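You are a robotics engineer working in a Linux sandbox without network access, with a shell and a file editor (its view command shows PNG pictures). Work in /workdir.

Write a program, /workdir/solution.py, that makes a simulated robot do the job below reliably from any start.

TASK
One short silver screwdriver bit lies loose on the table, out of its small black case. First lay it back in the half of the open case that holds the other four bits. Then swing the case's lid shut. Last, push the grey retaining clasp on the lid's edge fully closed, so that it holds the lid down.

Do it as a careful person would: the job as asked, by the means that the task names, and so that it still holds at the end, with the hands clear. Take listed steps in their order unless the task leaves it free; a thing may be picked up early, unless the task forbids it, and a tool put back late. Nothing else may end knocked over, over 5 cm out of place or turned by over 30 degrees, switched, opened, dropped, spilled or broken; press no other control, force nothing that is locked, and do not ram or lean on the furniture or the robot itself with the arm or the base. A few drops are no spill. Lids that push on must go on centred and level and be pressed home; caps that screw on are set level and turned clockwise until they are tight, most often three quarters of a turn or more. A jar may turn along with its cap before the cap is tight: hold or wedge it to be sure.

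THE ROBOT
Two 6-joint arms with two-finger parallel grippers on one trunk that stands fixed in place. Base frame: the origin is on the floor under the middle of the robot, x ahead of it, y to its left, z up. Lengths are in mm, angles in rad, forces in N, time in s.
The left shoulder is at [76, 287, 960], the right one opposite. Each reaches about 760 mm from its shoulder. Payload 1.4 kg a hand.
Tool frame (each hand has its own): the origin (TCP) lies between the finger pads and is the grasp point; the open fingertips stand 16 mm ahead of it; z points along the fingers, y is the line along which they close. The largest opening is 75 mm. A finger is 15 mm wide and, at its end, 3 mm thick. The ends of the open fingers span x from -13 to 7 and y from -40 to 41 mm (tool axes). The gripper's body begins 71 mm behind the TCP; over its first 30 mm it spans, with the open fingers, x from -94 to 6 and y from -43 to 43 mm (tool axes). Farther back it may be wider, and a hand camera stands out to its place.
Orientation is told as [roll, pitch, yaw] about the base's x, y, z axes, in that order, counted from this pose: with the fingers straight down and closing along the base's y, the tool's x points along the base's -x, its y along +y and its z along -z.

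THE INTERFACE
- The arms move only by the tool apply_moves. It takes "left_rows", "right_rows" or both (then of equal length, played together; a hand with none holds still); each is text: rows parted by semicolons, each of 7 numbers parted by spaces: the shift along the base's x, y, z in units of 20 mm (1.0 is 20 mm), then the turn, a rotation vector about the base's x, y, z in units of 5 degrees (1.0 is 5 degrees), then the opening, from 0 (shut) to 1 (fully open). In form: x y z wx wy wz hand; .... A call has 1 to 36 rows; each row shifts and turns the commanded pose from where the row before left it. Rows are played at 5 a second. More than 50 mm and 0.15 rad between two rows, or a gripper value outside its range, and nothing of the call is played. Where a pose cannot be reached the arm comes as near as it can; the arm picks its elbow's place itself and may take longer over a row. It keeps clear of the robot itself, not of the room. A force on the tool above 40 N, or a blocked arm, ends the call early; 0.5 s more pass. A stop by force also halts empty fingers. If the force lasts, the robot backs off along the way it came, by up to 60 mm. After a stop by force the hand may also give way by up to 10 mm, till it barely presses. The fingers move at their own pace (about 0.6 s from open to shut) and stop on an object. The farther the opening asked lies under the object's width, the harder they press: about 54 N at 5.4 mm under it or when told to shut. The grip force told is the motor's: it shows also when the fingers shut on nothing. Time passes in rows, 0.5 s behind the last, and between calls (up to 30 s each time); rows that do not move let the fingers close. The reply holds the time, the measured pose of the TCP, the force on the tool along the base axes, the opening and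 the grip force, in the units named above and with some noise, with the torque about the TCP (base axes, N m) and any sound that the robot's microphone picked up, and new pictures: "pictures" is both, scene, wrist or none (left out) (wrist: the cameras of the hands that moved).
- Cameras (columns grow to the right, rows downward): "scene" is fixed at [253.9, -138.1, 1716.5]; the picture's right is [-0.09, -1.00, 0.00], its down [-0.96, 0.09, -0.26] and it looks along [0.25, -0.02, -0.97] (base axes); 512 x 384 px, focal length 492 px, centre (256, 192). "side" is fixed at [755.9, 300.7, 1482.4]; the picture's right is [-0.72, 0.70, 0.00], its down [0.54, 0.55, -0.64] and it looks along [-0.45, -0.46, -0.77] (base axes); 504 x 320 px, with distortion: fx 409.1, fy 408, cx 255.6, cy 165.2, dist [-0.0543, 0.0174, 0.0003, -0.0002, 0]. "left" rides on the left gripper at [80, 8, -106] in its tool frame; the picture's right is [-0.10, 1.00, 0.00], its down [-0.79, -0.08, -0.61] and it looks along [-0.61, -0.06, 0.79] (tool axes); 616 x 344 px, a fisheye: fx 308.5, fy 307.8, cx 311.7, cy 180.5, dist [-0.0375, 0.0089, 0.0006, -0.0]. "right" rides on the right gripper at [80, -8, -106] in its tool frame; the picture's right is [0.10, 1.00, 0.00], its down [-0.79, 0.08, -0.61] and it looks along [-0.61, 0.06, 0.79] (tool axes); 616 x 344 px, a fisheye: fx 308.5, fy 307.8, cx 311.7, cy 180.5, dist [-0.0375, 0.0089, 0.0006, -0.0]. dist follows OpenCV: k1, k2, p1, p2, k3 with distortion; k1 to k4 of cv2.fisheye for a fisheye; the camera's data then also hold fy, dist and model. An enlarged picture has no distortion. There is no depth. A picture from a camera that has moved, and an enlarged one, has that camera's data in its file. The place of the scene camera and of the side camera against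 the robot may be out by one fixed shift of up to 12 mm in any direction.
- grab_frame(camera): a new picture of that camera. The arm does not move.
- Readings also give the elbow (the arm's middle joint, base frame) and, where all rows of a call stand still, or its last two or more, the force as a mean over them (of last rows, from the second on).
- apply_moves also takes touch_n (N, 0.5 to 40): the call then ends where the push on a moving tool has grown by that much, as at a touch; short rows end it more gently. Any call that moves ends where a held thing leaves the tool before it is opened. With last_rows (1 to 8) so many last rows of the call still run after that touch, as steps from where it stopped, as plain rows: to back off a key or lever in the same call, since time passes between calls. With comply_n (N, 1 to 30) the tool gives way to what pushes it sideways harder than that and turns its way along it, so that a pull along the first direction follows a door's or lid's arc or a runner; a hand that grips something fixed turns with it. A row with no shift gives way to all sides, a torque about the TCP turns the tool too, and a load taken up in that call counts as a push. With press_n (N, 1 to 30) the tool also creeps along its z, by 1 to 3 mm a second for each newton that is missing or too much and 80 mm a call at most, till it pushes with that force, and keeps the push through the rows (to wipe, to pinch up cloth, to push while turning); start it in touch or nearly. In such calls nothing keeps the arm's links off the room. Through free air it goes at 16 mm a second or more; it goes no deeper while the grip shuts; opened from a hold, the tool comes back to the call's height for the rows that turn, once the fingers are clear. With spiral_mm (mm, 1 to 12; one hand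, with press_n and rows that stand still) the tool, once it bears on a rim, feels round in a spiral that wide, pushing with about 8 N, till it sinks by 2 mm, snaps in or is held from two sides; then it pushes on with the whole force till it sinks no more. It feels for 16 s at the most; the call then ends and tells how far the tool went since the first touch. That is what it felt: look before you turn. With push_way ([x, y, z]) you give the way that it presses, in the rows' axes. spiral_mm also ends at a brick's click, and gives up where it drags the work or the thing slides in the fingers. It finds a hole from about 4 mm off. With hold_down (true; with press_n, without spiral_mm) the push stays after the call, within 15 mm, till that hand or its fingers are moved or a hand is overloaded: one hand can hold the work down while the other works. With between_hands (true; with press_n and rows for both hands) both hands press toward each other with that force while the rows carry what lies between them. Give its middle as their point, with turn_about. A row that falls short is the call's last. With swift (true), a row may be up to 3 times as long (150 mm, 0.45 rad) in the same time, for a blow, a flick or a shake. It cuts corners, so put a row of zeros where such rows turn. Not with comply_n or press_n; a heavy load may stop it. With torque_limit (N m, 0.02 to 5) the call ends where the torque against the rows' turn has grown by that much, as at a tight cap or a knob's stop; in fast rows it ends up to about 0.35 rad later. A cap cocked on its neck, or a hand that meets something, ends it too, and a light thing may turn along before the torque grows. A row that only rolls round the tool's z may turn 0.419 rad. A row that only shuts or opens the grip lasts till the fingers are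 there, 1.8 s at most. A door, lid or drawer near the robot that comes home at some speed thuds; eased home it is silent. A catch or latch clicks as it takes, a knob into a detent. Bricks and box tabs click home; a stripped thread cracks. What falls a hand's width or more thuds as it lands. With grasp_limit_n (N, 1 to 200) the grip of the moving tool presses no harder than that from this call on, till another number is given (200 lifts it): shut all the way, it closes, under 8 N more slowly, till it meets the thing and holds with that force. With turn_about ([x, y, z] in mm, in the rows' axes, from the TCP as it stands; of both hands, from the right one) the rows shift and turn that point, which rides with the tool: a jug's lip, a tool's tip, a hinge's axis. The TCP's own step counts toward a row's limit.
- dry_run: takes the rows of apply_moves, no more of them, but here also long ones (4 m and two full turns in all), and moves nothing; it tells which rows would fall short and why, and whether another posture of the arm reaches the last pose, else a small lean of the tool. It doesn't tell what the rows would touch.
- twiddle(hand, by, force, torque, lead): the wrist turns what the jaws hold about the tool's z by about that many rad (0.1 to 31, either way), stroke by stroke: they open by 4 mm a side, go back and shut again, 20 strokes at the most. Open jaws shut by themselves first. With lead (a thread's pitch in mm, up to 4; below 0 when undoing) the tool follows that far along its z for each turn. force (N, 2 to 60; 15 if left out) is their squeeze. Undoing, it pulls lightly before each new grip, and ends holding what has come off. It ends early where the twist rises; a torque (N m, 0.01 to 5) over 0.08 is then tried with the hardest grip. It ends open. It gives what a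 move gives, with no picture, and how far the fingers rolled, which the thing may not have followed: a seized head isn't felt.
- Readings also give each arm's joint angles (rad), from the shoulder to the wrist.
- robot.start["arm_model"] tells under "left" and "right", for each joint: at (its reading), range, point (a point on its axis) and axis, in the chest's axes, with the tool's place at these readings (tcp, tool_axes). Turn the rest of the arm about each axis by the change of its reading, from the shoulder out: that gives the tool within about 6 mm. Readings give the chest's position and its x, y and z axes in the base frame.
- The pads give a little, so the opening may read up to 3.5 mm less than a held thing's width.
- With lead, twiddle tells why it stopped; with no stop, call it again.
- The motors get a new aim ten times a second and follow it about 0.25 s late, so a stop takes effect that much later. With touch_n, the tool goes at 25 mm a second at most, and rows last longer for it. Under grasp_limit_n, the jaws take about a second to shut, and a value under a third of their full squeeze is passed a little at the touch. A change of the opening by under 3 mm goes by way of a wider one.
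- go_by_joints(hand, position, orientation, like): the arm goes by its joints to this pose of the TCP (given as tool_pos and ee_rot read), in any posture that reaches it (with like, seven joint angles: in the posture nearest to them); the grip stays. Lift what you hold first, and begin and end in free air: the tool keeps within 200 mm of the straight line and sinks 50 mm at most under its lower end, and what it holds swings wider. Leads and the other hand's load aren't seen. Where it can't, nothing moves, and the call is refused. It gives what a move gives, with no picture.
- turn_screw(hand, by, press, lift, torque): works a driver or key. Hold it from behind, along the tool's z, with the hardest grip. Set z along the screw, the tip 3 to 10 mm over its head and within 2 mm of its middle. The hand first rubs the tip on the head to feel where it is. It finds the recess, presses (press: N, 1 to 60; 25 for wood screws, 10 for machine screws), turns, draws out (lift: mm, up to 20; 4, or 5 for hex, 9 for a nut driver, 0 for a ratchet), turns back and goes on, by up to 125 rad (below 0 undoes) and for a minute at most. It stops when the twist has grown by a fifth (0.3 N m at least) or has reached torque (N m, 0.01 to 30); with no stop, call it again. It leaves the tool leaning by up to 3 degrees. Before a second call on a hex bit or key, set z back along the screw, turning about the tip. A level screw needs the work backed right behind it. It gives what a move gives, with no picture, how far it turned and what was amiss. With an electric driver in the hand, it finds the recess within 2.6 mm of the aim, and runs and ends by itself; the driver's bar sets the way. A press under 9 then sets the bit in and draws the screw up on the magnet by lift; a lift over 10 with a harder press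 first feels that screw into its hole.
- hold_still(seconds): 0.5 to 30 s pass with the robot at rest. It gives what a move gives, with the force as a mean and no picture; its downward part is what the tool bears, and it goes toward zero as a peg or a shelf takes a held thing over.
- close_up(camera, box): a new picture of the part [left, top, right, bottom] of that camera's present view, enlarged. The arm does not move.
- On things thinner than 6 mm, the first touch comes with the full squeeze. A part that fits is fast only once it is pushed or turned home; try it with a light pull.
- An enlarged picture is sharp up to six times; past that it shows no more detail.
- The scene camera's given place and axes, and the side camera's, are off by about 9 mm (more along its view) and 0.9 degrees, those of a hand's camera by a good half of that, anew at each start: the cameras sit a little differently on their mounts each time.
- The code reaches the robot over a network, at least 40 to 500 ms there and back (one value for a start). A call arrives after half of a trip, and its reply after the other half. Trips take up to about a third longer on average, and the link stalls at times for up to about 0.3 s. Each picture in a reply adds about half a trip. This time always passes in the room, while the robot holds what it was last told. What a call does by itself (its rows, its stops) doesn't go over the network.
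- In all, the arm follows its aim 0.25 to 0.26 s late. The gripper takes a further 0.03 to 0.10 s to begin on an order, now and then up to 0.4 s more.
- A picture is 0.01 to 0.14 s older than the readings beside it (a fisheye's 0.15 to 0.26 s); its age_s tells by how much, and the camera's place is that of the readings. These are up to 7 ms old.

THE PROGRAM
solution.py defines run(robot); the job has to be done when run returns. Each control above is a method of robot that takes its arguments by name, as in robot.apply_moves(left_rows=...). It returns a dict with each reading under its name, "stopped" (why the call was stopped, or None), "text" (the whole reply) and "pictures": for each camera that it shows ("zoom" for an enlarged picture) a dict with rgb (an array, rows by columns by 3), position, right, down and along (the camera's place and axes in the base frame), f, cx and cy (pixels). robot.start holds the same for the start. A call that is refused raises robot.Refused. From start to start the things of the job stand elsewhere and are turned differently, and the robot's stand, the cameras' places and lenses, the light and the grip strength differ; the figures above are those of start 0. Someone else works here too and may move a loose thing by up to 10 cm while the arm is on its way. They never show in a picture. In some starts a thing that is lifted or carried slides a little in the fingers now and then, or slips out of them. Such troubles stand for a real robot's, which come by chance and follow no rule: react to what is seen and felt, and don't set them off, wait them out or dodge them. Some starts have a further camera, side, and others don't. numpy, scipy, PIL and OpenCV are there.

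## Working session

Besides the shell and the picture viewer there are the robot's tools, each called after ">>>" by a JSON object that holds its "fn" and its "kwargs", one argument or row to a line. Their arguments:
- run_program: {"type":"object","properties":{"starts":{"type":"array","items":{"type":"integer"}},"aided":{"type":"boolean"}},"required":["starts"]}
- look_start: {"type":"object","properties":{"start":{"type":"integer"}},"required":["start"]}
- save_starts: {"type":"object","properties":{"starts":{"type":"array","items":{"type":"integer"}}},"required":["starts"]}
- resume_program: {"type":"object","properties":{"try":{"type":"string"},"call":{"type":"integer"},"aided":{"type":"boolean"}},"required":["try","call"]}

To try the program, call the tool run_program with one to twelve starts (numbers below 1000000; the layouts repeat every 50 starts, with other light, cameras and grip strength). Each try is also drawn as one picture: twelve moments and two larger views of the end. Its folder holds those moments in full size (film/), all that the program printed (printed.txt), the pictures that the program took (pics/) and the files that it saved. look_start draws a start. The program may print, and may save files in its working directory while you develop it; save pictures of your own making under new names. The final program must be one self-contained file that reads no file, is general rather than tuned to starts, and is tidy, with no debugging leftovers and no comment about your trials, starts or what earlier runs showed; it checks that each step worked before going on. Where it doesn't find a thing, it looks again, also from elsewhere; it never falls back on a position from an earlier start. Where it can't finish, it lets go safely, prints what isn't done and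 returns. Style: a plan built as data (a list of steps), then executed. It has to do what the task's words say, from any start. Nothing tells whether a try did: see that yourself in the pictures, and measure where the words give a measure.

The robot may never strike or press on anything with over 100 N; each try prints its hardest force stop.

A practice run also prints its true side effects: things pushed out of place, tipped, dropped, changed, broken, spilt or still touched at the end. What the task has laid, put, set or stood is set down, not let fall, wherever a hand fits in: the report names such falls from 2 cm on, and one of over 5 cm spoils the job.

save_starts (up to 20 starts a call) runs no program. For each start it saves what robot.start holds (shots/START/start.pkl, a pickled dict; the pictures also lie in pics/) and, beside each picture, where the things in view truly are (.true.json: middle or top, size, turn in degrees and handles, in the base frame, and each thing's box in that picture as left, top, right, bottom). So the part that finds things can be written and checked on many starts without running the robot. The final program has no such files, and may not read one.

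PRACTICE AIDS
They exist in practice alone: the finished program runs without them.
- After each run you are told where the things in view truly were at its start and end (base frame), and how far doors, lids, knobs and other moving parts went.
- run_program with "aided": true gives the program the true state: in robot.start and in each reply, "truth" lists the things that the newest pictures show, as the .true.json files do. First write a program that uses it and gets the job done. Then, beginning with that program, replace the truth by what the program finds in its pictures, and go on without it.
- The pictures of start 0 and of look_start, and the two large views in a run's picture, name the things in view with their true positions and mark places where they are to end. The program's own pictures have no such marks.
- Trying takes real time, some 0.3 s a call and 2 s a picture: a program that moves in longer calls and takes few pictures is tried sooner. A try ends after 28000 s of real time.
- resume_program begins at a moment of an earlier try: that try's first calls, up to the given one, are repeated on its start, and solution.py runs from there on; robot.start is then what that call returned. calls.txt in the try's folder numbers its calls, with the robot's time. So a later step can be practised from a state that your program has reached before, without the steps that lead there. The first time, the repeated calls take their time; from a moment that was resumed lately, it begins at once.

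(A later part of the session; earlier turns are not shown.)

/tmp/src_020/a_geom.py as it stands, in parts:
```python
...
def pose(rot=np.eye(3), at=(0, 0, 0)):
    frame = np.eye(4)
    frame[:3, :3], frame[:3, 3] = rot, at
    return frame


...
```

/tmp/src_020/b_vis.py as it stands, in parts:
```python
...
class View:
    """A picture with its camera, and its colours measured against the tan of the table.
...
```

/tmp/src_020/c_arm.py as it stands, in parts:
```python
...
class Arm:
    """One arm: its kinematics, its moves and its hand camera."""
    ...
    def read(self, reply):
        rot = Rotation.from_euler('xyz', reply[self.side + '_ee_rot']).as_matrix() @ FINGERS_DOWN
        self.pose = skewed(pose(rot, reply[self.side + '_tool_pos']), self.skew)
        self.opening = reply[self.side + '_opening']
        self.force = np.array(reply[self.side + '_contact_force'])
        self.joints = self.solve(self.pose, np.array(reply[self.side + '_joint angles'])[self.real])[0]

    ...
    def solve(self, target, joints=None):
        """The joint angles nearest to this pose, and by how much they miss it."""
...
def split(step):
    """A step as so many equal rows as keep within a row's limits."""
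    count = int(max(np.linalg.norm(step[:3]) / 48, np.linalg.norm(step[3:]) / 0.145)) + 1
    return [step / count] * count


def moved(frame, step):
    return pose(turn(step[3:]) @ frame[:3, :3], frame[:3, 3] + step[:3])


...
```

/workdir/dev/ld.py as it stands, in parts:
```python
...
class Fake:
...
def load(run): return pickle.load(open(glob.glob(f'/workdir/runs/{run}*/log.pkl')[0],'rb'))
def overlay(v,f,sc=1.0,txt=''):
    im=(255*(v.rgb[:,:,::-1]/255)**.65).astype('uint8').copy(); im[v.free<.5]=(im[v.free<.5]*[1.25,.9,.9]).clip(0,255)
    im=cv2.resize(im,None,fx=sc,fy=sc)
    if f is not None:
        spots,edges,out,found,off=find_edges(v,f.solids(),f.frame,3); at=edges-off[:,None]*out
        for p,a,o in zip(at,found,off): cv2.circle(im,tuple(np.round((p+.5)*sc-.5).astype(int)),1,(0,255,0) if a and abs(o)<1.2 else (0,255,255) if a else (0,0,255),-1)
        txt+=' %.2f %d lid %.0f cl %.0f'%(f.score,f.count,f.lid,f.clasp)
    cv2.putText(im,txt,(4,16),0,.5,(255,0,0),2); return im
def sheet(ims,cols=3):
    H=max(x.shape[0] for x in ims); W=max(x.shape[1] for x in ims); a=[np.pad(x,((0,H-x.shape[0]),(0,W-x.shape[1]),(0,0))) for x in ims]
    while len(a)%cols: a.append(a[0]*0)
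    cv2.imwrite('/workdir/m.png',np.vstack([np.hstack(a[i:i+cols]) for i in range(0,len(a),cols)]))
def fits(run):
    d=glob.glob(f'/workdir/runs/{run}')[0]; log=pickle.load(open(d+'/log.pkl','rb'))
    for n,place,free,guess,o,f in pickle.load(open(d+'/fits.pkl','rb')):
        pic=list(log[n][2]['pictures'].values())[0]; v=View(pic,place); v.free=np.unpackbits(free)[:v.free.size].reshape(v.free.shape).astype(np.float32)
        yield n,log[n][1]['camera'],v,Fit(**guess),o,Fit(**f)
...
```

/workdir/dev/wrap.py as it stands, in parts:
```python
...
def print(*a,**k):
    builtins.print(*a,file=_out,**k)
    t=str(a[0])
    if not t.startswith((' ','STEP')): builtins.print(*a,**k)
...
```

View /workdir/runs/020_start121/film.png

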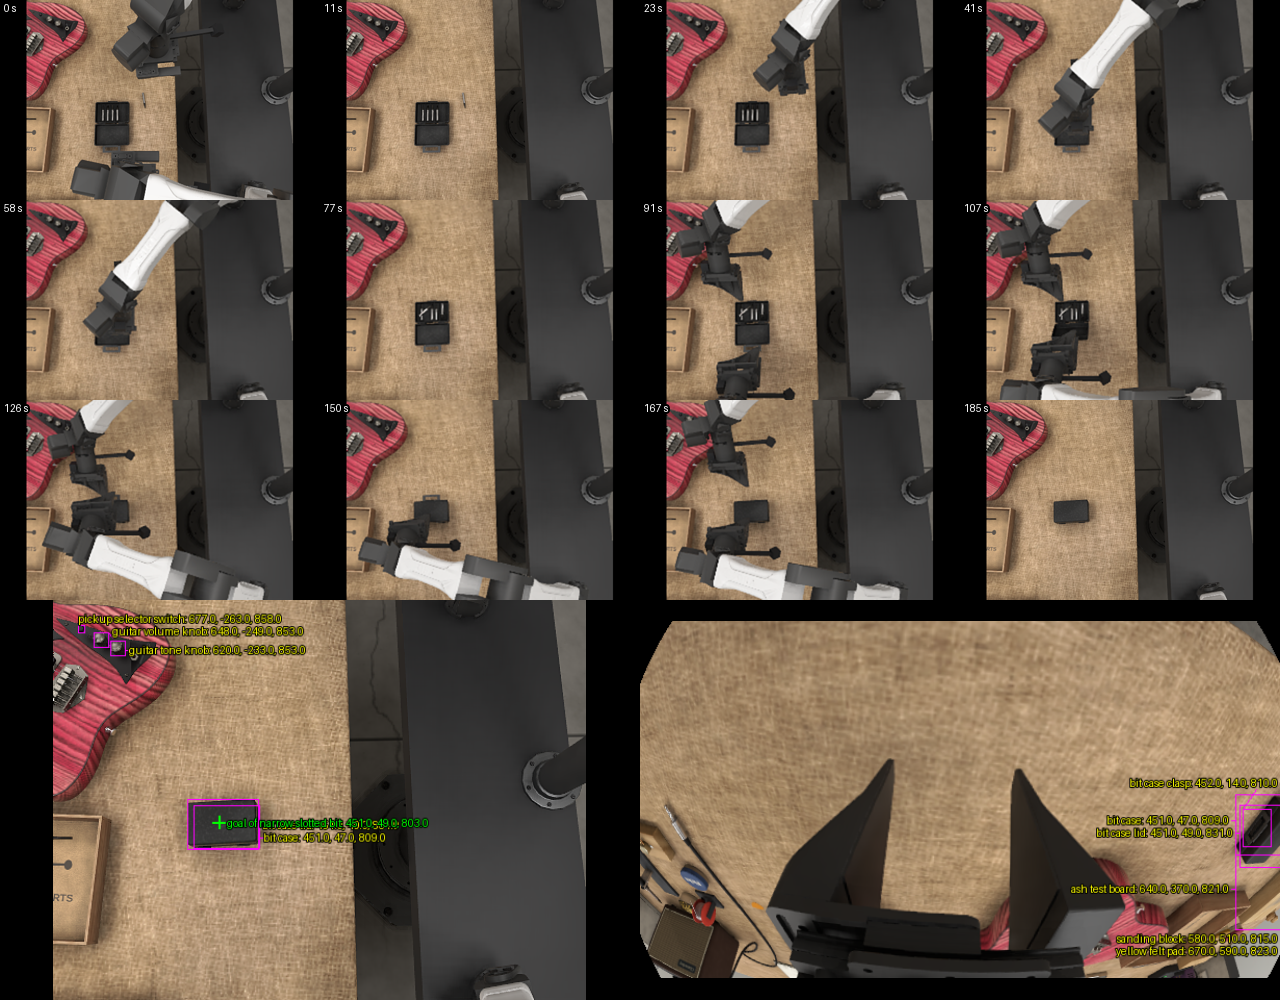

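```bash
cd /workdir; python3 - <<'EOF'
exec(open('/workdir/dev/ld.py').read())
for d in sorted(glob.glob('runs/0[12][90]_start1*')):
    log=pickle.load(open(d+'/log.pkl','rb')); last=None; k=0
    for n,(name,a,r) in enumerate(log):
        if name=='apply_moves' and 'right_rows' in a:
            g=float(a['right_rows'].split()[-1])*75
            if abs(g-11)<.1 and last['right_opening']<8:
                print(d[5:],n,'dpos',np.array(r['right_tool_pos'])-last['right_tool_pos'],'open',last['right_opening'],r['right_opening'],'dt %.1f'%(r['t']-last['t']),'next',log[n+1][2]['right_opening'], 'moves since hold',k)
            k=k+1 if 3<r['right_opening']<8 else 0
            last=r
log=load('020_start121'); print(log[67][2]['text']); print(log[68][2]['text'])
EOF
for s in 124 126 127 128; do echo == $s; grep -c . runs/020_start$s/dbg.txt; grep -v "touch\|hold\|held" runs/020_start$s/dbg.txt | cut -c1-100 | sed -n 5,70p; done
```

```text
019_start102 53 dpos [-0.2  0.4  0.1] open 5.0 11.2 dt 3.0 next 11.2 moves since hold 12
019_start109 57 dpos [-0.4 -0.2 -0.3] open 5.6 10.7 dt 2.4 next 10.7 moves since hold 10
019_start110 53 dpos [ 0.2 -0.4 -0.3] open 5.9 10.9 dt 2.8 next 10.9 moves since hold 23
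019_start111 46 dpos [ 0.1 -0.3  0.1] open 5.4 10.6 dt 2.0 next 10.6 moves since hold 11
019_start113 41 dpos [ 0.5 -0.3 -0.5] open 5.8 10.8 dt 2.2 next 10.8 moves since hold 11
020_start120 66 dpos [0.5 0.5 0.4] open 5.7 10.7 dt 2.4 next 10.7 moves since hold 32
020_start121 67 dpos [-2.3 -2.3 -2.4] open 5.5 15.6 dt 1.8 next 14.1 moves since hold 33
020_start122 47 dpos [-0.1  0.1 -0.1] open 5.0 11.1 dt 1.8 next 11.1 moves since hold 16
020_start123 46 dpos [0.  0.1 0. ] open 5.1 11.0 dt 2.2 next 11.0 moves since hold 16
020_start124 53 dpos [ 0.5 -0.5  0.2] open 5.1 11.0 dt 2.7 next 11.0 moves since hold 21
020_start125 53 dpos [-0.4 -0.3 -1. ] open 4.9 10.6 dt 2.1 next 10.6 moves since hold 16
020_start126 68 dpos [-0.7 -1.3  0.5] open 5.7 10.6 dt 2.1 next 10.6 moves since hold 15
020_start127 72 dpos [ 0.2  0.3 -0.8] open 5.7 10.6 dt 2.4 next 10.6 moves since hold 30
020_start128 78 dpos [-1.1 -0.4 -1.8] open 5.7 10.8 dt 2.5 next 10.8 moves since hold 26
020_start130 47 dpos [-0.5  0.1 -0.6] open 5.2 11.1 dt 2.2 next 11.1 moves since hold 16
020_start131 73 dpos [ 0.1 -0.9 -0.2] open 5.6 10.4 dt 3.2 next 10.4 moves since hold 27
t: 69.7
left_tool_pos: [374.4, 370.9, 901.0]
left_ee_rot: [-0.002, -0.161, 0.005]
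left_contact_force: [-0.7, -0.2, -0.1]
left_mean force: [-0.6, -0.53, 0.27]
left_moment: [0.03, 0.04, 0.03]
left_opening: 55.2
left_grip_force: 0.0
left_joint angles: [-0.211, 0.248, 0.0, 1.847, 0.888, 1.536, -0.202]
left_elbow: [140.1, 317.4, 1216.3]
right_tool_pos: [412.7, 41.2, 827.0]
right_ee_rot: [-0.071, -0.16, 1.505]
right_contact_force: [-1.7, -2.3, -1.6]
right_mean force: [2.05, 1.53, -0.82]
right_moment: [0.03, 0.0, 0.03]
right_opening: 15.6
right_grip_force: 36.4
right_joint angles: [0.81, 0.949, 0.0, 1.033, 0.99, 1.524, -0.686]
right_elbow: [222.5, -133.2, 1113.2]
right joints allow a turn about the tool's z of: [2.793, -1.396]
chest position: [-0.0, 0.0, 960.0]
chest axes: [[1.0, 0.0, 0.0], [0.0, 1.0, 0.0], [0.0, 0.0, 1.0]]
t: 71.7
left_tool_pos: [374.5, 370.8, 901.0]
left_ee_rot: [0.0, -0.162, 0.006]
left_contact_force: [0.1, -0.3, 0.3]
left_moment: [0.03, -0.03, 0.02]
left_opening: 55.2
left_grip_force: 0.0
left_joint angles: [-0.211, 0.248, 0.0, 1.847, 0.89, 1.538, -0.202]
left_elbow: [140.1, 317.4, 1216.3]
right_tool_pos: [414.7, 41.5, 855.6]
right_ee_rot: [-0.073, -0.164, 1.505]
right_contact_force: [0.6, 0.8, 0.7]
right_moment: [-0.04, 0.0, -0.01]
right_opening: 14.1
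right_grip_force: 0.1
right_joint angles: [0.806, 0.934, 0.0, 0.949, 1.086, 1.522, -0.686]
right_elbow: [218.2, -130.8, 1114.8]
right joints allow a turn about the tool's z of: [2.793, -1.396]
chest position: [-0.0, 0.0, 960.0]
chest axes: [[1.0, 0.0, 0.0], [0.0, 1.0, 0.0], [0.0, 0.0, 1.0]]
stopped in row 7 (right hand): the held thing left the tool; the commanded pose is now the measured one
== 124
79
STEP lay the bit in the case
  bit scene 0.63 [ 450.8 -122.2  803.2] -50.00000000000001
  plan right 20 0 -5 90
  right sees 0.88 146 lid 0 clasp 1 tip [-32.9   6.4  53.5] skew [-0.7 -0.3  0.3]
  hand finds bit 0.76
  hand sees bit 0.50 [ 8.8 -4.3 73.2] -45.5 shaft -5.4 (0.36)
  plan right 20 0 -5 90
  hand sees bit 0.58 [ 6.  -1.  37.4] -45.5 shaft -6.9 (0.44)
  hand sees bit 0.51 [-3.9  0.8 14.4] -45.5 shaft -7.0 (0.38)
  at bit -4.0688935419725 -0.8426378476672483 -0.2254976842780938 floor 799.0242033409826 801.269445
  right sees 0.63 142 lid 0 clasp -17 tip [-90.4   3.3  44.7] skew [-2.8  2.9 -2.6]
  right sees 0.94 118 lid 0 clasp -17 tip [-25.9  -7.3  18.7] skew [-1.  -0.3 -0.1]
  right sees 0.89 117 lid 0 clasp -17 tip [-29.3  -4.2  20.8] skew [-1.  -0.3 -0.2]
  right sees 0.87 114 lid 0 clasp -17 tip [-29.8  -4.3  23.8] skew [-1.  -0.3 -0.2]
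  right sees 0.94 119 lid 0 clasp -17 tip [-29.7  -4.   13.5] skew [-0.9 -0.4 -0.4]
  fit 0.99 265 lid 0 clasp -0 [494.8  57.3 809.2] yaw 0
  new shaft 0.53 (array([-32., -10.]), 90)
STEP swing the lid shut
  slant right -5
  right sees 0.82 174 lid 0 clasp -0 tip [ 17.8 -42.4  72.7] skew [-1.1 -0.5 -0.1]
  right sees 0.89 191 lid 0 clasp -0 tip [ 20.1 -24.3  69. ] skew [-1.  -0.4  0.2]
  slant left 0
  left sees 0.96 210 lid 0 clasp -0 tip [-20.8 136.9  70.4] skew [-2.5  0.6 -0. ]
  left sees 0.92 184 lid 0 clasp 0 tip [-26.6 125.5  62.5] skew [-2.5  1.1 -0.1]
  left sees 0.85 181 lid 0 clasp 5 tip [-23.  120.1  26.8] skew [-2.2  0.9 -0.1]
  left sees 0.85 179 lid 0 clasp 4 tip [-24.3 120.8  23.1] skew [-2.2  1.  -0.2]
  left sees 0.82 129 lid 44 clasp 4 tip [-23.5  82.2  86. ] skew [-2.6  1.4 -0.5]
  left sees 0.64 124 lid 82 clasp 4 tip [-22.7  35.9 110.7] skew [-2.6  1.7 -0.8]
  left sees 0.97 190 lid 105 clasp 5 tip [-21.1   2.6 112.8] skew [-2.6  1.8 -1.2]
  right sees 0.69 143 lid 137 clasp -0 tip [ 21.  -24.8  68.2] skew [-0.3  0.3  0.7]
! 83 None ['heard: thud']
  fit 0.76 130 lid 180 clasp -5 [494.5  58.7 810.4] yaw 1
  case scene [0.41, 0.56]
  fit 0.85 145 lid 180 clasp -6 [494.6  58.6 810.2] yaw 1
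STEP push the clasp closed
  slant left 0
  left sees 0.86 149 lid 180 clasp -2 tip [ 8.  36.1 68.8] skew [-2.5  1.7 -0.9]
  slant right -5
  right sees 0.85 139 lid 180 clasp -4 tip [  8.6 -78.   53.5] skew [-0.5  0.1  0.2]
  right sees 0.94 112 lid 180 clasp -10 tip [ 23.2 -45.8  26.7] skew [-0.6 -0.1 -0.1]
  right sees 0.81 129 lid 180 clasp -10 tip [ 18.7 -49.1  29.5] skew [-1.2 -0.4 -0.4]
  right sees 0.90 111 lid 180 clasp -10 tip [ 23.  -48.8  29.8] skew [-1.2 -0.5 -0.5]
   ! 119 None ['heard: click']
  right sees 0.70 113 lid 180 clasp 89 tip [  7.  -74.3  45.4] skew [-1.6 -0.7 -0.8]
  fit 0.73 89 lid 180 clasp 92 [494.3  56.9 811.7] yaw 1
  case scene [0.38, 0.61]
  fit 1.00 94 lid 179 clasp -82 [494.2  58.  811.7] yaw 1
STEP push the clasp closed
  slant left 0
  left sees 0.68 128 lid 179 clasp -82 tip [10.  37.2 73. ] skew [-2.5  1.7 -1. ]
  slant right -5
  right sees 0.53 79 lid 181 clasp -82 tip [ 11.8 -77.2  55.5] skew [-1.8 -0.8 -0.4]
  right sees 0.73 77 lid 178 clasp -82 tip [ 24.9 -49.5  32.7] skew [-1.8 -0.6  1. ]
  right sees 0.70 80 lid 179 clasp -82 tip [ 22.  -49.5  30.9] skew [-2.  -0.7  0.8]
  right sees 0.65 104 lid 180 clasp 89 tip [  3.6 -75.1  43.7] skew [-2.1 -0.9 -1.8]
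  fit 0.66 89 lid 180 clasp 85 [495.   56.  810.9] yaw 1
  case scene [0.38, 0.61]
  fit 0.72 88 lid 180 clasp 91 [494.6  55.8 812. ] yaw 1
Done: the bit is in the case, the lid is shut and the clasp is closed.
== 126
80
STEP lay the bit in the case
  bit scene 0.63 [ 433.  -119.6  803.2] -50.00000000000001
  plan right 10 0 -20 90
  right sees 0.92 146 lid 0 clasp -1 tip [-13.8   1.6  52.6] skew [ 1.7  0.1 -5.9]
  right sees 0.97 145 lid 0 clasp 0 tip [-31.5  -2.3  45.2] skew [ 1.5  0.3 -5.6]
  hand finds bit 0.73
  hand sees bit 0.64 [ 18.3 -14.4  69.7] -50.0 shaft -5.8 (0.55)
  plan right 0 0 -25 90
  hand sees bit 0.40 [18.7 -9.2 36.4] -50.0 shaft -8.2 (0.21)
  hand sees bit 0.28 [-8.4 -1.5 11.3] -51.5 shaft -12.4 (0.43)
lay the bit in the case: the hand has lost sight of the bit
  fit 0.97 251 lid 0 clasp -0 [565.6  -0.1 813. ] yaw -1
  new shaft 0.15 None
STEP lay the bit in the case
  bit scene 0.65 [ 433.  -119.6  803.2] -50.00000000000001
  plan right 10 0 -15 90
  right sees 0.88 160 lid 0 clasp 1 tip [-33.3   2.9  52.6] skew [ 1.7  0.1 -5.9]
  hand finds bit 0.90
  hand sees bit 0.59 [10.3 -0.6 72.9] -48.5 shaft -7.4 (0.92)
  plan right 0 0 -25 90
  hand sees bit 0.65 [ 3.2 -0.3 37. ] -48.5 shaft -7.8 (0.62)
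  hand sees bit 0.46 [ 4.8 -2.3 11.3] -48.5 shaft -9.0 (0.44)
  at bit -3.7350500979758863 -2.3729001859935295 0.4380879349296977 floor 800.1160667489073 802.7897
  right sees 0.82 172 lid 0 clasp 0 tip [-96.   -0.7  32.8] skew [ 2.  -0.5 -5.6]
  right sees 0.65 104 lid 0 clasp 0 tip [-30.4   5.3  22.3] skew [ 2.  -0.2 -5.3]
  right sees 0.71 107 lid 0 clasp 0 tip [-30.3   4.9  12.2] skew [ 2.  -0.7 -5.3]
  fit 0.95 247 lid 0 clasp -0 [564.9  -0.3 813.1] yaw -1
  new shaft 0.78 (array([-31.,   8.]), 93)
STEP swing the lid shut
  slant right -20
  right sees 0.91 224 lid 0 clasp 0 tip [ 24.3 -44.8  80.3] skew [ 0.8  3.2 -3.9]
  right sees 0.79 174 lid 0 clasp -0 tip [ 19.4 -24.3  68. ] skew [ 0.9  3.4 -3.7]
  slant left 10
  left sees 0.94 247 lid 0 clasp 1 tip [-12.  134.3  55.7] skew [2.2 7.6 0.6]
  left sees 0.88 203 lid 0 clasp 4 tip [-19.2 127.7  59.4] skew [2.3 8.2 0.8]
  left sees 0.90 208 lid 0 clasp 4 tip [-19.3 120.5  27.2] skew [2.5 8.1 0.8]
  left sees 0.87 196 lid 0 clasp 2 tip [-21.6 121.6  22.9] skew [2.2 8.  0.5]
  left sees 0.84 179 lid 42 clasp 5 tip [-19.7  83.3  82.3] skew [2.2 7.6 1. ]
  left sees 0.66 139 lid 82 clasp 7 tip [-17.5  36.4 115.1] skew [2.1 7.4 1. ]
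  left sees 0.95 181 lid 105 clasp 9 tip [-20.    3.5 111.4] skew [2.7 7.1 1.2]
  right sees 0.83 189 lid 135 clasp -0 tip [ 20.3 -23.9  68.6] skew [ 0.8  3.4 -3.5]
  fit 1.00 127 lid 180 clasp 1 [562.2   0.8 818.7] yaw -1
STEP push the clasp closed
  slant left 10
  left sees 0.92 139 lid 180 clasp 1 tip [10.8 38.2 54.4] skew [2.8 7.1 0.9]
  left sees 0.91 161 lid 180 clasp 1 tip [ 4.3 29.8 69.2] skew [3.  7.1 1.2]
  slant right -15
  right sees 0.90 168 lid 180 clasp -2 tip [  8.7 -75.7  59.4] skew [ 0.7  3.4 -4.4]
  right sees 0.85 115 lid 180 clasp -7 tip [ 21.4 -47.4  26.7] skew [ 0.5  3.  -5. ]
  right sees 0.88 120 lid 180 clasp -7 tip [ 22.7 -46.2  31.3] skew [ 0.3  2.4 -4.7]
  right sees 0.82 116 lid 180 clasp -7 tip [ 19.7 -47.5  26.3] skew [ 0.2  2.8 -4.8]
  right sees 0.86 118 lid 180 clasp -7 tip [ 20.9 -50.2  29.1] skew [-0.   2.9 -4.6]
   ! 147 None ['heard: click']
  right sees 0.78 108 lid 180 clasp 89 tip [  6.8 -74.8  42.6] skew [ 0.1  2.9 -5. ]
  fit 0.91 82 lid 180 clasp 90 [562.3   0.2 819.1] yaw -1
Done: the bit is in the case, the lid is shut and the clasp is closed.
== 127
70
STEP lay the bit in the case
  bit scene 0.48 [338.  -46.9 803.2] 160.0
  plan right 20 0 -5 90
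  right sees 1.00 124 lid 0 clasp -3 tip [-20.5 -23.3  44.5] skew [-3.7  3.   2.8]
  right sees 1.00 149 lid 0 clasp -6 tip [-28.8  -2.   47.9] skew [-4.3  3.2  2.7]
  hand finds bit 0.93
  hand sees bit 0.69 [40.4 17.9 61.8] 166.5 shaft -7.9 (0.81)
  plan right 20 0 0 90
  hand sees bit 0.77 [14.1  1.5 31.5] 166.5 shaft -8.6 (0.75)
  hand sees bit 0.60 [-4.4  3.1 14.6] 165.0 shaft -7.1 (0.64)
  at bit 2.7356121186002156 3.2197677766517288 1.5894758724448899 floor 806.8728694986075 814.137441
  hand sees bit 0.60 [-0.4  1.9 13.1] 165.0 shaft -6.8 (0.62)
  at bit -1.824233411595742 1.9606623922690503 0.17183778359941712 floor 806.8105472043015 814.13744
  right sees 1.00 222 lid 0 clasp 0 tip [-90.7  -4.7  33.7] skew [-4.6  2.5  2.9]
  right sees 1.00 138 lid 0 clasp -0 tip [-30.6   5.6  27.3] skew [-4.   2.9  2.9]
  right sees 1.00 132 lid 0 clasp -1 tip [-28.5   2.9  23.5] skew [-4.1  3.1  2.7]
  right sees 1.00 121 lid 0 clasp -1 tip [-33.6   2.   10.4] skew [-4.1  3.   2.6]
  right sees 1.00 126 lid 0 clasp -1 tip [-30.6   5.   13.5] skew [-4.   2.9  2.9]
  fit 0.98 270 lid 0 clasp -3 [506.   42.7 782.1] yaw -1
  new shaft 0.56 (array([-31.,   8.]), 90)
STEP swing the lid shut
  slant right 0
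  right sees 0.97 186 lid 0 clasp -0 tip [ 18.  -37.7  62.5] skew [-2.   2.1  1.5]
  right sees 0.98 194 lid 0 clasp -0 tip [ 19.1 -41.6  80.1] skew [-1.8  2.2  1.7]
  right sees 0.98 195 lid 0 clasp -0 tip [ 21.2 -29.3  67.8] skew [-2.   2.1  1.4]
  right sees 0.97 192 lid 0 clasp -0 tip [ 20.3 -24.6  68.1] skew [-2.   2.1  1.5]
  slant left 0
  left sees 0.90 171 lid 0 clasp 2 tip [-30.3 148.7  61.4] skew [ 0.  -6.2 -3.8]
  left sees 0.93 192 lid 0 clasp 7 tip [-21.3 124.9  63.7] skew [ 0.1 -6.7 -3.9]
  left sees 0.89 189 lid 0 clasp 5 tip [-23.4 121.7  23.7] skew [-0.1 -6.6 -3.8]
  left sees 0.88 140 lid 47 clasp 5 tip [-24.3  77.4  87.7] skew [-0.8 -6.6 -3.8]
  left sees 0.70 138 lid 83 clasp 8 tip [-21.8  33.5 108.8] skew [-1.2 -6.4 -3.8]
  left sees 0.97 187 lid 105 clasp 11 tip [-25.    2.5 110.4] skew [-1.8 -6.4 -4.1]
  right sees 0.91 179 lid 136 clasp -0 tip [ 21.2 -24.   69. ] skew [-1.8  2.1  1.6]
  fit 0.88 161 lid 180 clasp 7 [506.5  43.9 779.2] yaw -0
STEP push the clasp closed
  slant left 0
  left sees 0.80 110 lid 180 clasp 7 tip [-1.2 41.8 61.3] skew [-1.7 -6.2 -3.9]
  left sees 0.81 117 lid 180 clasp 7 tip [ 5.9 27.8 69.3] skew [-1.6 -6.2 -3.9]
  slant right 0
  right sees 0.74 107 lid 180 clasp 5 tip [ 10.3 -73.5  48.7] skew [-1.7  2.3  1.9]
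  right sees 0.77 99 lid 180 clasp 6 tip [ 19.5 -50.8  20.7] skew [-1.8  2.4  2. ]
  right sees 0.95 88 lid 180 clasp 0 tip [ 20.4 -50.3  25.6] skew [-1.8  2.3  2.1]
  right sees 0.94 123 lid 180 clasp 0 tip [ 21.5 -48.5  29.3] skew [-1.8  2.4  2.1]
   ! 148 None ['heard: click']
  right sees 0.90 128 lid 180 clasp 90 tip [  7.7 -71.1  43.2] skew [-1.7  2.5  2.2]
  fit 0.81 108 lid 180 clasp 85 [506.6  41.6 779.8] yaw -0
Done: the bit is in the case, the lid is shut and the clasp is closed.
== 128
86
STEP lay the bit in the case
  bit scene 0.64 [ 523.1 -173.6  803.2] -40.00000000000002
  plan right 20 0 0 90
  right sees 1.00 166 lid 0 clasp 1 tip [-43.3  -3.9  48.7] skew [-1.2  4.5 -1.2]
  right sees 1.00 152 lid 0 clasp 0 tip [-33.4  -0.9  48.3] skew [-1.1  5.1 -1.1]
  hand finds bit 0.75
  hand sees bit 0.49 [-0.9  3.1 76. ] -43.0 shaft -6.5 (0.41)
  plan right 0 0 -10 90
  hand sees bit 0.66 [ 0.3 -0.4 36.8] -41.5 shaft -6.4 (0.60)
  hand sees bit 0.62 [-6.2  5.1 11.2] -41.5 shaft -7.1 (0.38)
  at bit -7.158917897605875 -5.153107132782509 0.1305918306182221 floor 800.3478682301924 807.572233
  hand sees bit 0.60 [-3.7 -0.6 11.3] -41.5 shaft -6.8 (0.36)
  at bit -4.9101872517683205 0.559587785019346 -0.5643887191514926 floor 801.0789235816055 807.57223
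  right sees 0.86 189 lid 0 clasp 0 tip [-87.9  -0.2  28.1] skew [-1.9  4.3 -1.2]
  right sees 0.90 141 lid 0 clasp 0 tip [-30.5  -1.   24.3] skew [-1.6  4.3 -0.9]
  right sees 0.95 119 lid 0 clasp 0 tip [-30.   -4.8  19.7] skew [-1.5  4.3 -0.8]
  right sees 0.93 140 lid 0 clasp 0 tip [-27.5  -3.9  26.1] skew [-1.5  4.4 -1. ]
  right sees 0.93 136 lid 0 clasp 0 tip [-30.3  -5.5  24.2] skew [-1.5  4.4 -1.1]
  right sees 0.95 116 lid 0 clasp 0 tip [-28.9  -5.   13.1] skew [-1.4  4.3 -1.1]
  fit 1.00 257 lid 0 clasp -0 [539.  -37.  800.8] yaw 1
  new shaft 0.46 (array([-28.,  -9.]), 90)
STEP swing the lid shut
  slant right -10
  right sees 0.92 201 lid 0 clasp 0 tip [ 24.8 -36.8  75. ] skew [1.3 5.7 0.6]
  right sees 0.81 170 lid 0 clasp 0 tip [ 19.3 -25.6  63.9] skew [1.1 6.  0.6]
  right sees 0.83 178 lid 0 clasp 0 tip [ 19.9 -24.9  68.2] skew [1.1 6.1 0.8]
  slant left 10
  left sees 0.98 241 lid 0 clasp -0 tip [-21.2 151.7  69.6] skew [-2.7  1.1 -0.9]
  left sees 0.97 223 lid 0 clasp -0 tip [-21.9 126.6  59.7] skew [-2.6  1.4 -1.3]
  left sees 0.97 214 lid 0 clasp -1 tip [-21.2 121.7  22.6] skew [-2.5  1.6 -1.3]
  left sees 0.86 179 lid 43 clasp -0 tip [-22.6  81.8  82.4] skew [-2.2  1.6 -1.8]
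  left sees 0.69 145 lid 81 clasp 3 tip [-20.4  37.5 111.8] skew [-2.4  1.8 -2.2]
  left sees 0.97 186 lid 105 clasp 3 tip [-20.1   3.2 112.4] skew [-1.8  1.9 -2.2]
  right sees 0.87 180 lid 137 clasp 0 tip [ 19.2 -23.8  69. ] skew [1.1 6.3 0.5]
! 115 None ['heard: thud']
  fit 0.89 123 lid 180 clasp -2 [538.4 -36.9 803.4] yaw 1
STEP push the clasp closed
  slant left 10
  left sees 0.98 181 lid 180 clasp -1 tip [ 8.7 47.4 70.3] skew [-1.8  1.9 -1.7]
  left sees 0.86 154 lid 180 clasp -1 tip [ 4.9 30.1 72.2] skew [-1.6  1.9 -1.6]
  slant right -10
  right sees 0.94 165 lid 180 clasp -5 tip [ 13.  -78.8  58. ] skew [ 1.1  6.1 -0. ]
  right sees 0.82 131 lid 180 clasp -4 tip [ 19.1 -50.5  28.2] skew [ 0.9  5.7 -0.6]
  right sees 0.88 138 lid 180 clasp -5 tip [ 21.6 -48.9  28.8] skew [ 0.8  5.8 -0.3]
   ! 143 None ['heard: click']
  right sees 0.83 136 lid 180 clasp 89 tip [  8.7 -70.5  44.7] skew [1.2 6.3 0.1]
  fit 0.81 101 lid 180 clasp -63 [538.2 -33.2 803.2] yaw 1
STEP push the clasp closed
  slant left 15
  left sees 0.79 153 lid 180 clasp -63 tip [ 5.3 47.9 70.5] skew [-1.6  1.9 -1.8]
  left sees 0.65 88 lid 180 clasp -63 tip [ 4.3 28.4 70.9] skew [-1.5  1.9 -1.9]
  slant right -10
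  right sees 0.74 120 lid 180 clasp -63 tip [ 14.7 -78.3  57.1] skew [1.2 6.1 0. ]
  right sees 0.60 86 lid 180 clasp -63 tip [ 20.  -46.6  26.7] skew [0.8 5.6 0. ]
  right sees 0.56 84 lid 180 clasp -63 tip [ 20.9 -47.4  31.4] skew [0.7 5.4 0.5]
  right sees 0.50 72 lid 180 clasp -63 tip [ 22.9 -46.9  29.4] skew [0.4 5.2 1.1]
  right sees 0.73 85 lid 180 clasp -63 tip [ 24.3 -50.1  30.3] skew [0.5 5.2 0.1]
  right sees 0.54 74 lid 180 clasp -63 tip [ 22.8 -50.3  28.9] skew [0.3 5.1 0.6]
  right sees 0.71 97 lid 180 clasp 94 tip [  9.6 -72.8  46.8] skew [ 0.5  5.4 -0.6]
  fit 0.83 103 lid 180 clasp 78 [538.2 -32.8 803.2] yaw 1
Done: the bit is in the case, the lid is shut and the clasp is closed.
```

```bash
cd /workdir; cat > dev/t32.py <<'EOF'
exec(open('dev/ld.py').read())
ims=[]
for run in ('020_start124','020_start128','019_start111','019_start113'):
  F=list(fits(run))
  for n,cam,v,g,o,f in F:
    if cam=='scene' and f.lid>170 and len(ims)<12 and n>F[-1][0]-(45 if '12' in run else 8): ims.append(overlay(v,f,.6,f'{run[9:]} {n} z{f.frame[2,3]:.0f}'))
for n,cam,v,g,o,f in fits('020_start124'):
    if cam=='right' and .6<f.score<.65: ims.append(overlay(v,f,.6,f'124 {n}'))
k=0
for n,cam,v,g,o,f in fits('020_start126'):
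    if cam=='right' and f.score<.72 and k<2: ims.append(overlay(v,f,.6,f'126 {n}')); k+=1
log=load('020_start126'); F={x[0] for x in fits('020_start126')}
k=0
for n,(name,a,r) in enumerate(log):
    if name=='close_up' and a['camera']=='right' and n>6 and n not in F and k<3:
        ims.append(overlay(View(r['pictures']['zoom']),None,.6,f'126 {n}')); k+=1
sheet(ims,5)
EOF
python3 dev/t32.py; python3 - <<'EOF'
exec(open('/workdir/dev/ld.py').read())
log=load('020_start126')
for n in range(8,30):
    name,a,r=log[n]
    print(n,name,a.get('camera',''),r.get('right_tool_pos',''),r.get('right_ee_rot',''),r.get('right_opening',''),len(a.get('right_rows','').split(';')),r['stopped'] or '')
EOF
```

```text
8 apply_moves  [535.5, 4.1, 870.5] [-0.346, -0.169, 1.623] 20.0 17 
9 close_up right    1 
10 apply_moves  [518.0, 1.7, 866.6] [-0.339, -0.125, 1.723] 20.0 2 
11 close_up right    1 
12 apply_moves  [427.4, -113.8, 883.0] [-0.024, -0.19, -0.766] 20.0 26 
13 close_up right    1 
14 apply_moves  [412.0, -117.4, 871.1] [0.005, 0.03, 2.365] 20.0 31 
15 apply_moves  [409.1, -117.0, 845.7] [0.019, 0.021, 2.37] 20.0 2 
16 apply_moves  [410.2, -118.1, 847.9] [0.014, 0.021, 2.366] 20.0 1 
17 close_up right    1 
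18 apply_moves  [426.0, -122.9, 846.5] [0.007, 0.023, 2.365] 20.0 1 
19 apply_moves  [424.5, -124.4, 836.6] [0.014, 0.021, 2.37] 20.0 4 
20 apply_moves  [424.7, -123.9, 827.2] [0.01, 0.019, 2.367] 20.0 4 
21 apply_moves  [424.8, -123.4, 818.2] [0.01, 0.019, 2.363] 20.0 4 
22 apply_moves  [424.6, -123.0, 815.9] [0.01, 0.021, 2.365] 20.2 4 
23 apply_moves  [424.5, -122.8, 815.8] [0.008, 0.024, 2.365] 20.2 4 
24 close_up right    1 
25 apply_moves  [424.5, -123.5, 847.3] [0.003, 0.024, 2.365] 20.0 3 
26 apply_moves  [425.1, -123.5, 888.2] [0.0, 0.026, 2.365] 20.0 3 
27 apply_moves  [366.2, -409.7, 904.2] [-0.033, -0.176, 0.11] 54.9 23 
28 close_up scene    1 
29 grab_frame scene    1 
```

View /workdir/m.png

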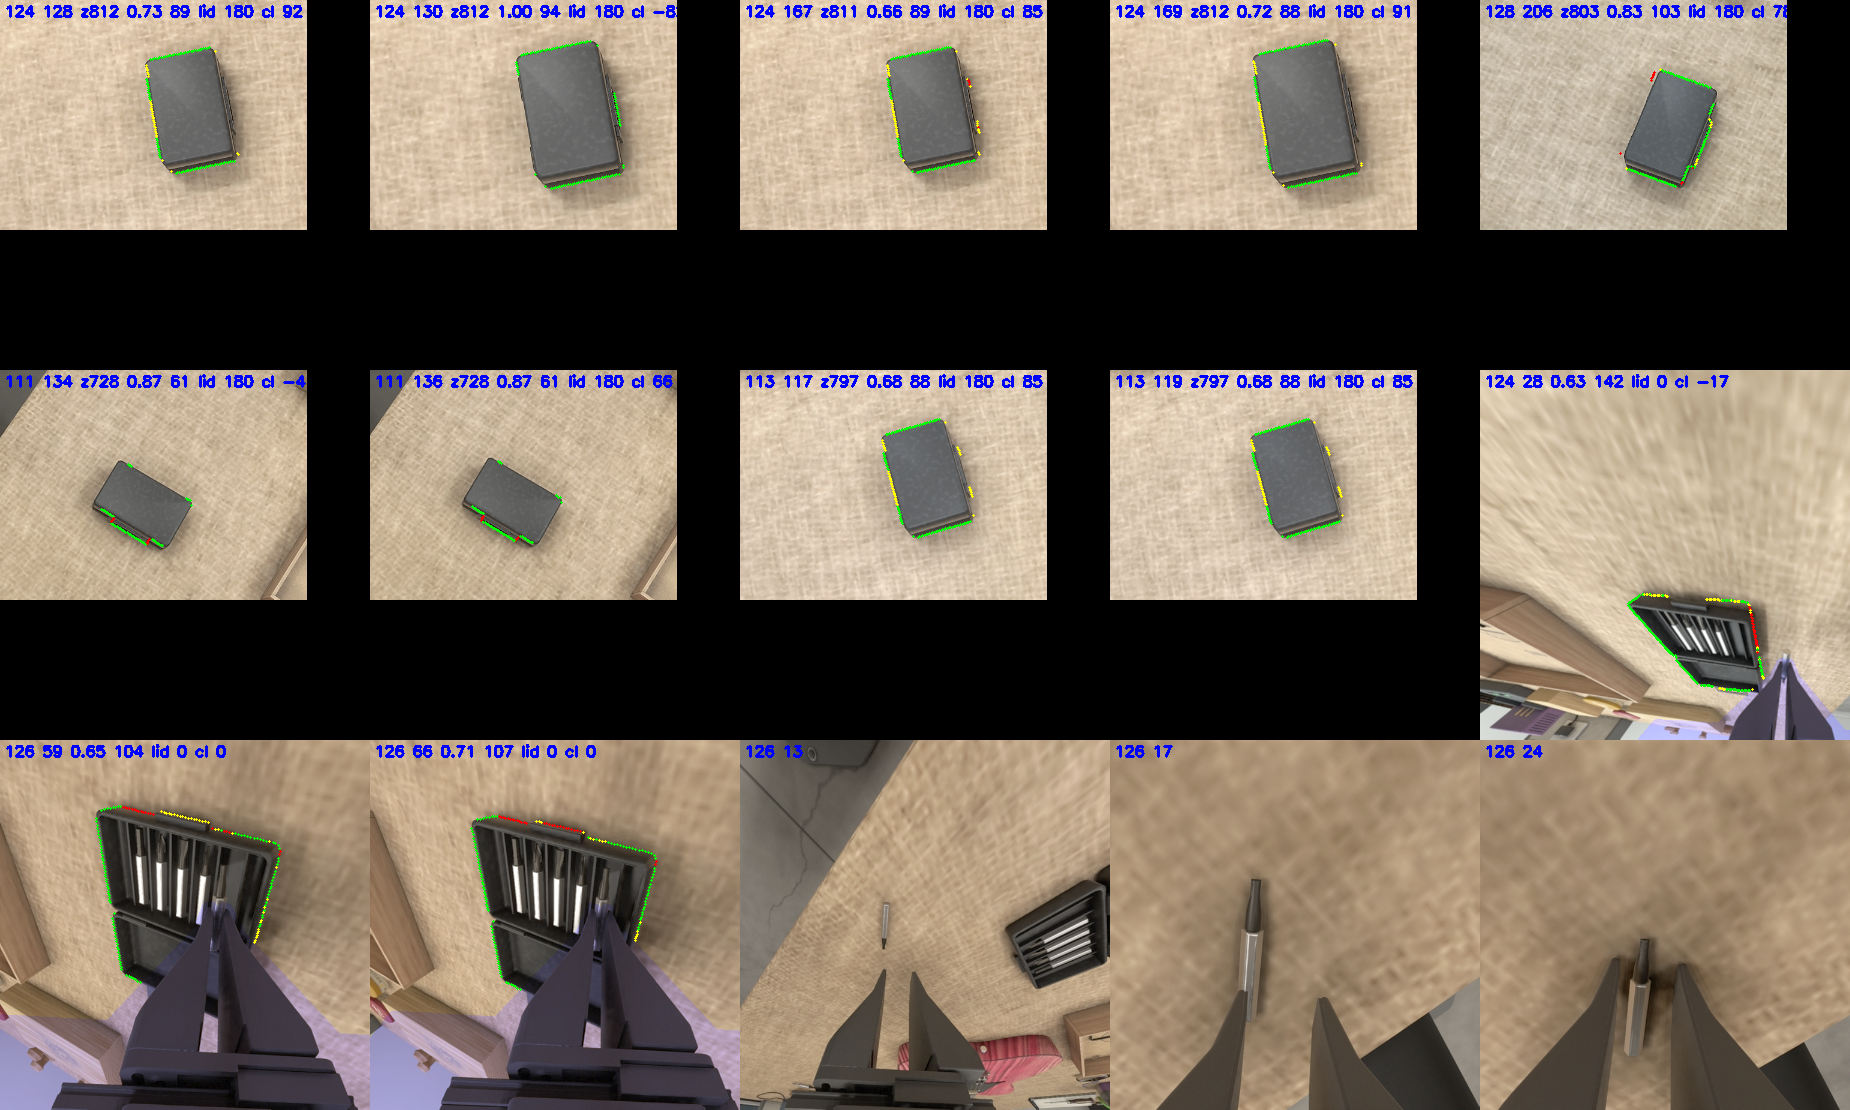

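```bash
cd /workdir; cat > dev/t33.py <<'EOF'
exec(open('dev/ld.py').read())
def track(run,side='right'):
    log=load(run); A=Arm(Fake(log[0][2]),side); cmd=A.pose.copy(); out=[]; qc=A.joints
    for n,(name,a,r) in enumerate(log):
        if name=='apply_moves' and side+'_rows' in a:
            q0=A.joints; qc0=qc; rows=np.array([x.split() for x in a[side+'_rows'].split(';')],float)
            for row in rows: cmd=moved(cmd,np.r_[row[:3]*20,np.radians(row[3:6]*5)])
            A.read(r)
            if r['stopped']: cmd=A.pose.copy()
            qc=A.solve(cmd,A.joints)[0]
            out.append((n,len(rows),q0,A.joints,qc0,qc,A.tip))
    return out
if __name__=='__main__':
  for n,k,q0,q,qc0,qc,tip in track(sys.argv[1]):
    if int(sys.argv[2])<=n<=int(sys.argv[3]): print(n,k,'cmd change',(qc-qc0)*1000,'moved',(q-q0)*1000,'lag',(qc-q)*1000,tip)
EOF
python3 dev/t33.py 020_start121 28 68
```

```text
30 4 cmd change [-103.2  201.9 -361.3  169.3  -35.  -111.8] moved [ -96.2  201.8 -362.7  171.9  -19.8  -97.3] lag [ -2.1  11.8 -11.2   4.9  -6.4  -5.1] [422.9  43.4 833.6]
31 2 cmd change [  0.8 -19.9  43.3 -40.6  -9.9  -2. ] moved [  0.7   2.3  29.4 -33.6  -8.9  -2.6] lag [ -2.  -10.4   2.7  -2.   -7.4  -4.4] [421.7  44.9 825. ]
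32 1 cmd change [ 0.1 -2.1  2.1 12.  -1.2 -1.5] moved [-2.   1.   2.7  8.7 -8.9 -6. ] lag [  0.  -13.6   2.1   1.2   0.3   0.1] [419.3  43.  823.6]
33 1 cmd change [  5.1  -1.6  -0.  -12.2   6.7  10.1] moved [  4.8  -5.8  10.  -13.1   3.4   8.6] lag [ 0.3 -9.5 -7.9  2.1  3.6  1.6] [418.6  45.3 823.9]
34 1 cmd change [ -6.    1.1 -21.6  12.3   3.1  -8. ] moved [ -5.2   0.7 -18.3  15.   -0.1  -1.9] lag [ -0.4  -9.1 -11.1  -0.6   6.8  -4.5] [421.4  44.3 828.2]
35 1 cmd change [  6.   -0.5  19.4 -12.1   3.4  -1.1] moved [  3.6  -4.4  20.3 -19.4   5.4  -3.2] lag [  1.9  -5.2 -12.    6.7   4.9  -2.5] [420.9  44.8 825.3]
38 3 cmd change [  6.4  -0.6  55.9 -59.3  10.8  19.9] moved [  2.8  -1.1  39.6 -42.5   6.1  12.8] lag [  5.5  -4.6   4.3 -10.    9.5   4.6] [419.9  44.8 816. ]
39 1 cmd change [ 1.3  0.8  2.8 -1.9  3.  -1. ] moved [ 0.6 -0.   1.8 -3.8  1.   0.7] lag [ 6.3 -3.8  5.2 -8.1 11.5  2.9] [420.1  45.2 815.6]
40 1 cmd change [ 0.8  0.7  0.7  0.   2.  -7. ] moved [ 1.5 -1.6  2.1  0.1  3.6 -3.7] lag [ 5.6 -1.5  3.8 -8.1  9.9 -0.4] [419.9  45.  815.9]
41 1 cmd change [ 0.4 22.   0.3  0.7 -1.1  8. ] moved [ 1.2  6.5  6.4 -5.3  0.4  1.3] lag [ 4.7 14.  -2.3 -2.1  8.4  6.2] [418.5  44.3 811.2]
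42 1 cmd change [ -0.9 -23.6 -23.9  13.5  -1.3   0.7] moved [ -0.9  -1.2 -21.9  17.6   0.3  -0.3] lag [ 4.7 -8.3 -4.3 -6.2  6.8  7.2] [420.3  45.4 817.3]
43 1 cmd change [  0.   -1.6  19.3 -12.2  -1.5   1. ] moved [  1.   -1.1   8.4 -14.4   0.6   0.7] lag [ 3.8 -8.9  6.6 -4.1  4.7  7.5] [421.   46.7 815.8]
45 1 cmd change [ 1.4  1.3  2.  14.1 -0.9  1. ] moved [-0.2 -1.7  7.2  7.4 -2.1  5.4] lag [ 5.4 -5.9  1.4  2.7  6.   3.1] [417.9  44.2 814.6]
46 1 cmd change [  0.9  27.3 -22.7 -11.8   1.3  -9. ] moved [  1.3  12.  -21.3  -0.8   2.3  -3.7] lag [ 5.1  9.4  0.  -8.4  5.  -2.2] [421.3  47.8 814.5]
47 1 cmd change [  0.3 -24.2  19.6  -1.4  -1.    0.2] moved [-0.1 -1.4  9.5 -8.  -0.2 -1.1] lag [  5.5 -13.3  10.1  -1.8   4.2  -0.9] [421.   47.4 812.8]
48 1 cmd change [ 0.5 -3.9  6.8 13.1 -0.8  1.3] moved [ 0.1 -0.6  4.9 11.2  0.2 -0.6] lag [  5.9 -16.6  12.    0.1   3.3   1. ] [418.   44.3 811.7]
49 1 cmd change [  0.3  -2.8   1.8 -12.1  -0.9   6.4] moved [ 1.4  1.5 -3.2  1.6  0.2  1.4] lag [  4.9 -20.9  17.  -13.6   2.1   6.1] [417.7  45.  811.8]
50 1 cmd change [-1.  -4.3  5.  -5.2 -1.2  0.5] moved [-0.7 -2.4  5.3 -7.2 -2.9 -2.1] lag [  4.5 -22.8  16.8 -11.6   3.8   8.7] [418.1  45.6 811.6]
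52 1 cmd change [-0.3 -0.9 -0.7 17.5  0.6  1.5] moved [  0.5 -10.2  17.8  -2.8   2.8   5.8] lag [  3.8 -13.5  -1.8   8.7   1.7   4.3] [415.9  43.2 811.8]
53 2 cmd change [ -0.8  28.  -24.8   2.8  -1.6 -10.8] moved [ -0.8   2.3 -19.6   8.4  -0.9  -4.8] lag [ 3.8 12.3 -7.   3.1  1.  -1.7] [418.6  45.4 815.8]
54 1 cmd change [  0.    1.4   1.  -13.1  -1.2   0.4] moved [  1.6  10.6 -11.5  -0.2   1.3  -1.3] lag [ 2.2  3.1  5.5 -9.7 -1.5  0. ] [419.6  47.2 813.8]
55 1 cmd change [ -5.7 -25.3  17.8  -0.8  -1.9   7.6] moved [-6.1 -2.1  9.9 -3.3 -3.5  2.5] lag [  2.7 -20.1  13.4  -7.2   0.    5.1] [419.9  44.2 812.2]
56 1 cmd change [ 6.  -2.7  1.3  1.4  1.  -0.8] moved [5.4 0.2 0.4 0.7 1.9 3.2] lag [  3.2 -23.   14.3  -6.5  -0.9   1.2] [417.9  45.7 812. ]
57 1 cmd change [-0.9 -1.6  0.6  0.6 -0.9 -7.2] moved [ 0.1 -0.8  1.5 -1.2  0.1 -3.8] lag [  2.2 -23.8  13.3  -4.7  -1.9  -2.3] [418.   45.7 812. ]
59 1 cmd change [  3.6  -7.8  13.7 -10.6   6.4  19.4] moved [ 2.1 -7.7 13.6 -5.9  1.7 13.9] lag [  3.7 -23.9  13.4  -9.4   2.8   3.2] [416.   45.2 812.2]
60 1 cmd change [-0.4 -0.1  1.4 -0.9  0.4 -8. ] moved [ 1.4 -2.7  4.  -4.5  1.7 -4.3] lag [  1.8 -21.3  10.7  -5.8   1.5  -0.5] [416.1  45.8 812.5]
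61 1 cmd change [ -5.5   1.7 -21.9  13.   -1.1   8. ] moved [-4.4 -4.5 -3.2  3.2 -0.3  4. ] lag [  0.7 -15.1  -8.    4.    0.7   3.5] [418.   44.8 815.4]
62 1 cmd change [ 6.  26.4  1.  -0.5 -0.9 -8. ] moved [  4.6   6.9 -15.9   8.5   0.3  -2.3] lag [ 2.1  4.4  8.9 -5.  -0.5 -2.2] [417.6  47.5 816.2]
63 1 cmd change [ -6.  -24.   18.6 -11.7  -1.2  -0.1] moved [-4.8 -2.   0.4  0.7 -2.   0.4] lag [  0.9 -17.6  27.2 -17.4   0.2  -2.6] [419.  46. 817.]
64 1 cmd change [ 6.  -0.8 12.3 -7.3  0.8 -0.4] moved [ 4.2 -1.4 15.8 -9.8  0.1 -5.3] lag [  2.7 -17.   23.7 -14.9   0.9   2.2] [416.4  46.1 813.7]
67 3 cmd change [-0.  0. -0.  0.  0.  0.] moved [ 0.6 -1.2 11.6  0.1  1.7  2.3] lag [  2.2 -15.8  12.1 -15.1  -0.7  -0.2] [414.   43.7 811.2]
68 8 cmd change [ -5.   -0.  -97.  111.5  -0.7  -2.2] moved [ -2.9 -15.8 -84.9  96.5  -1.5  -2.3] lag [0. 0. 0. 0. 0. 0.] [416.   44.  839.9]
```

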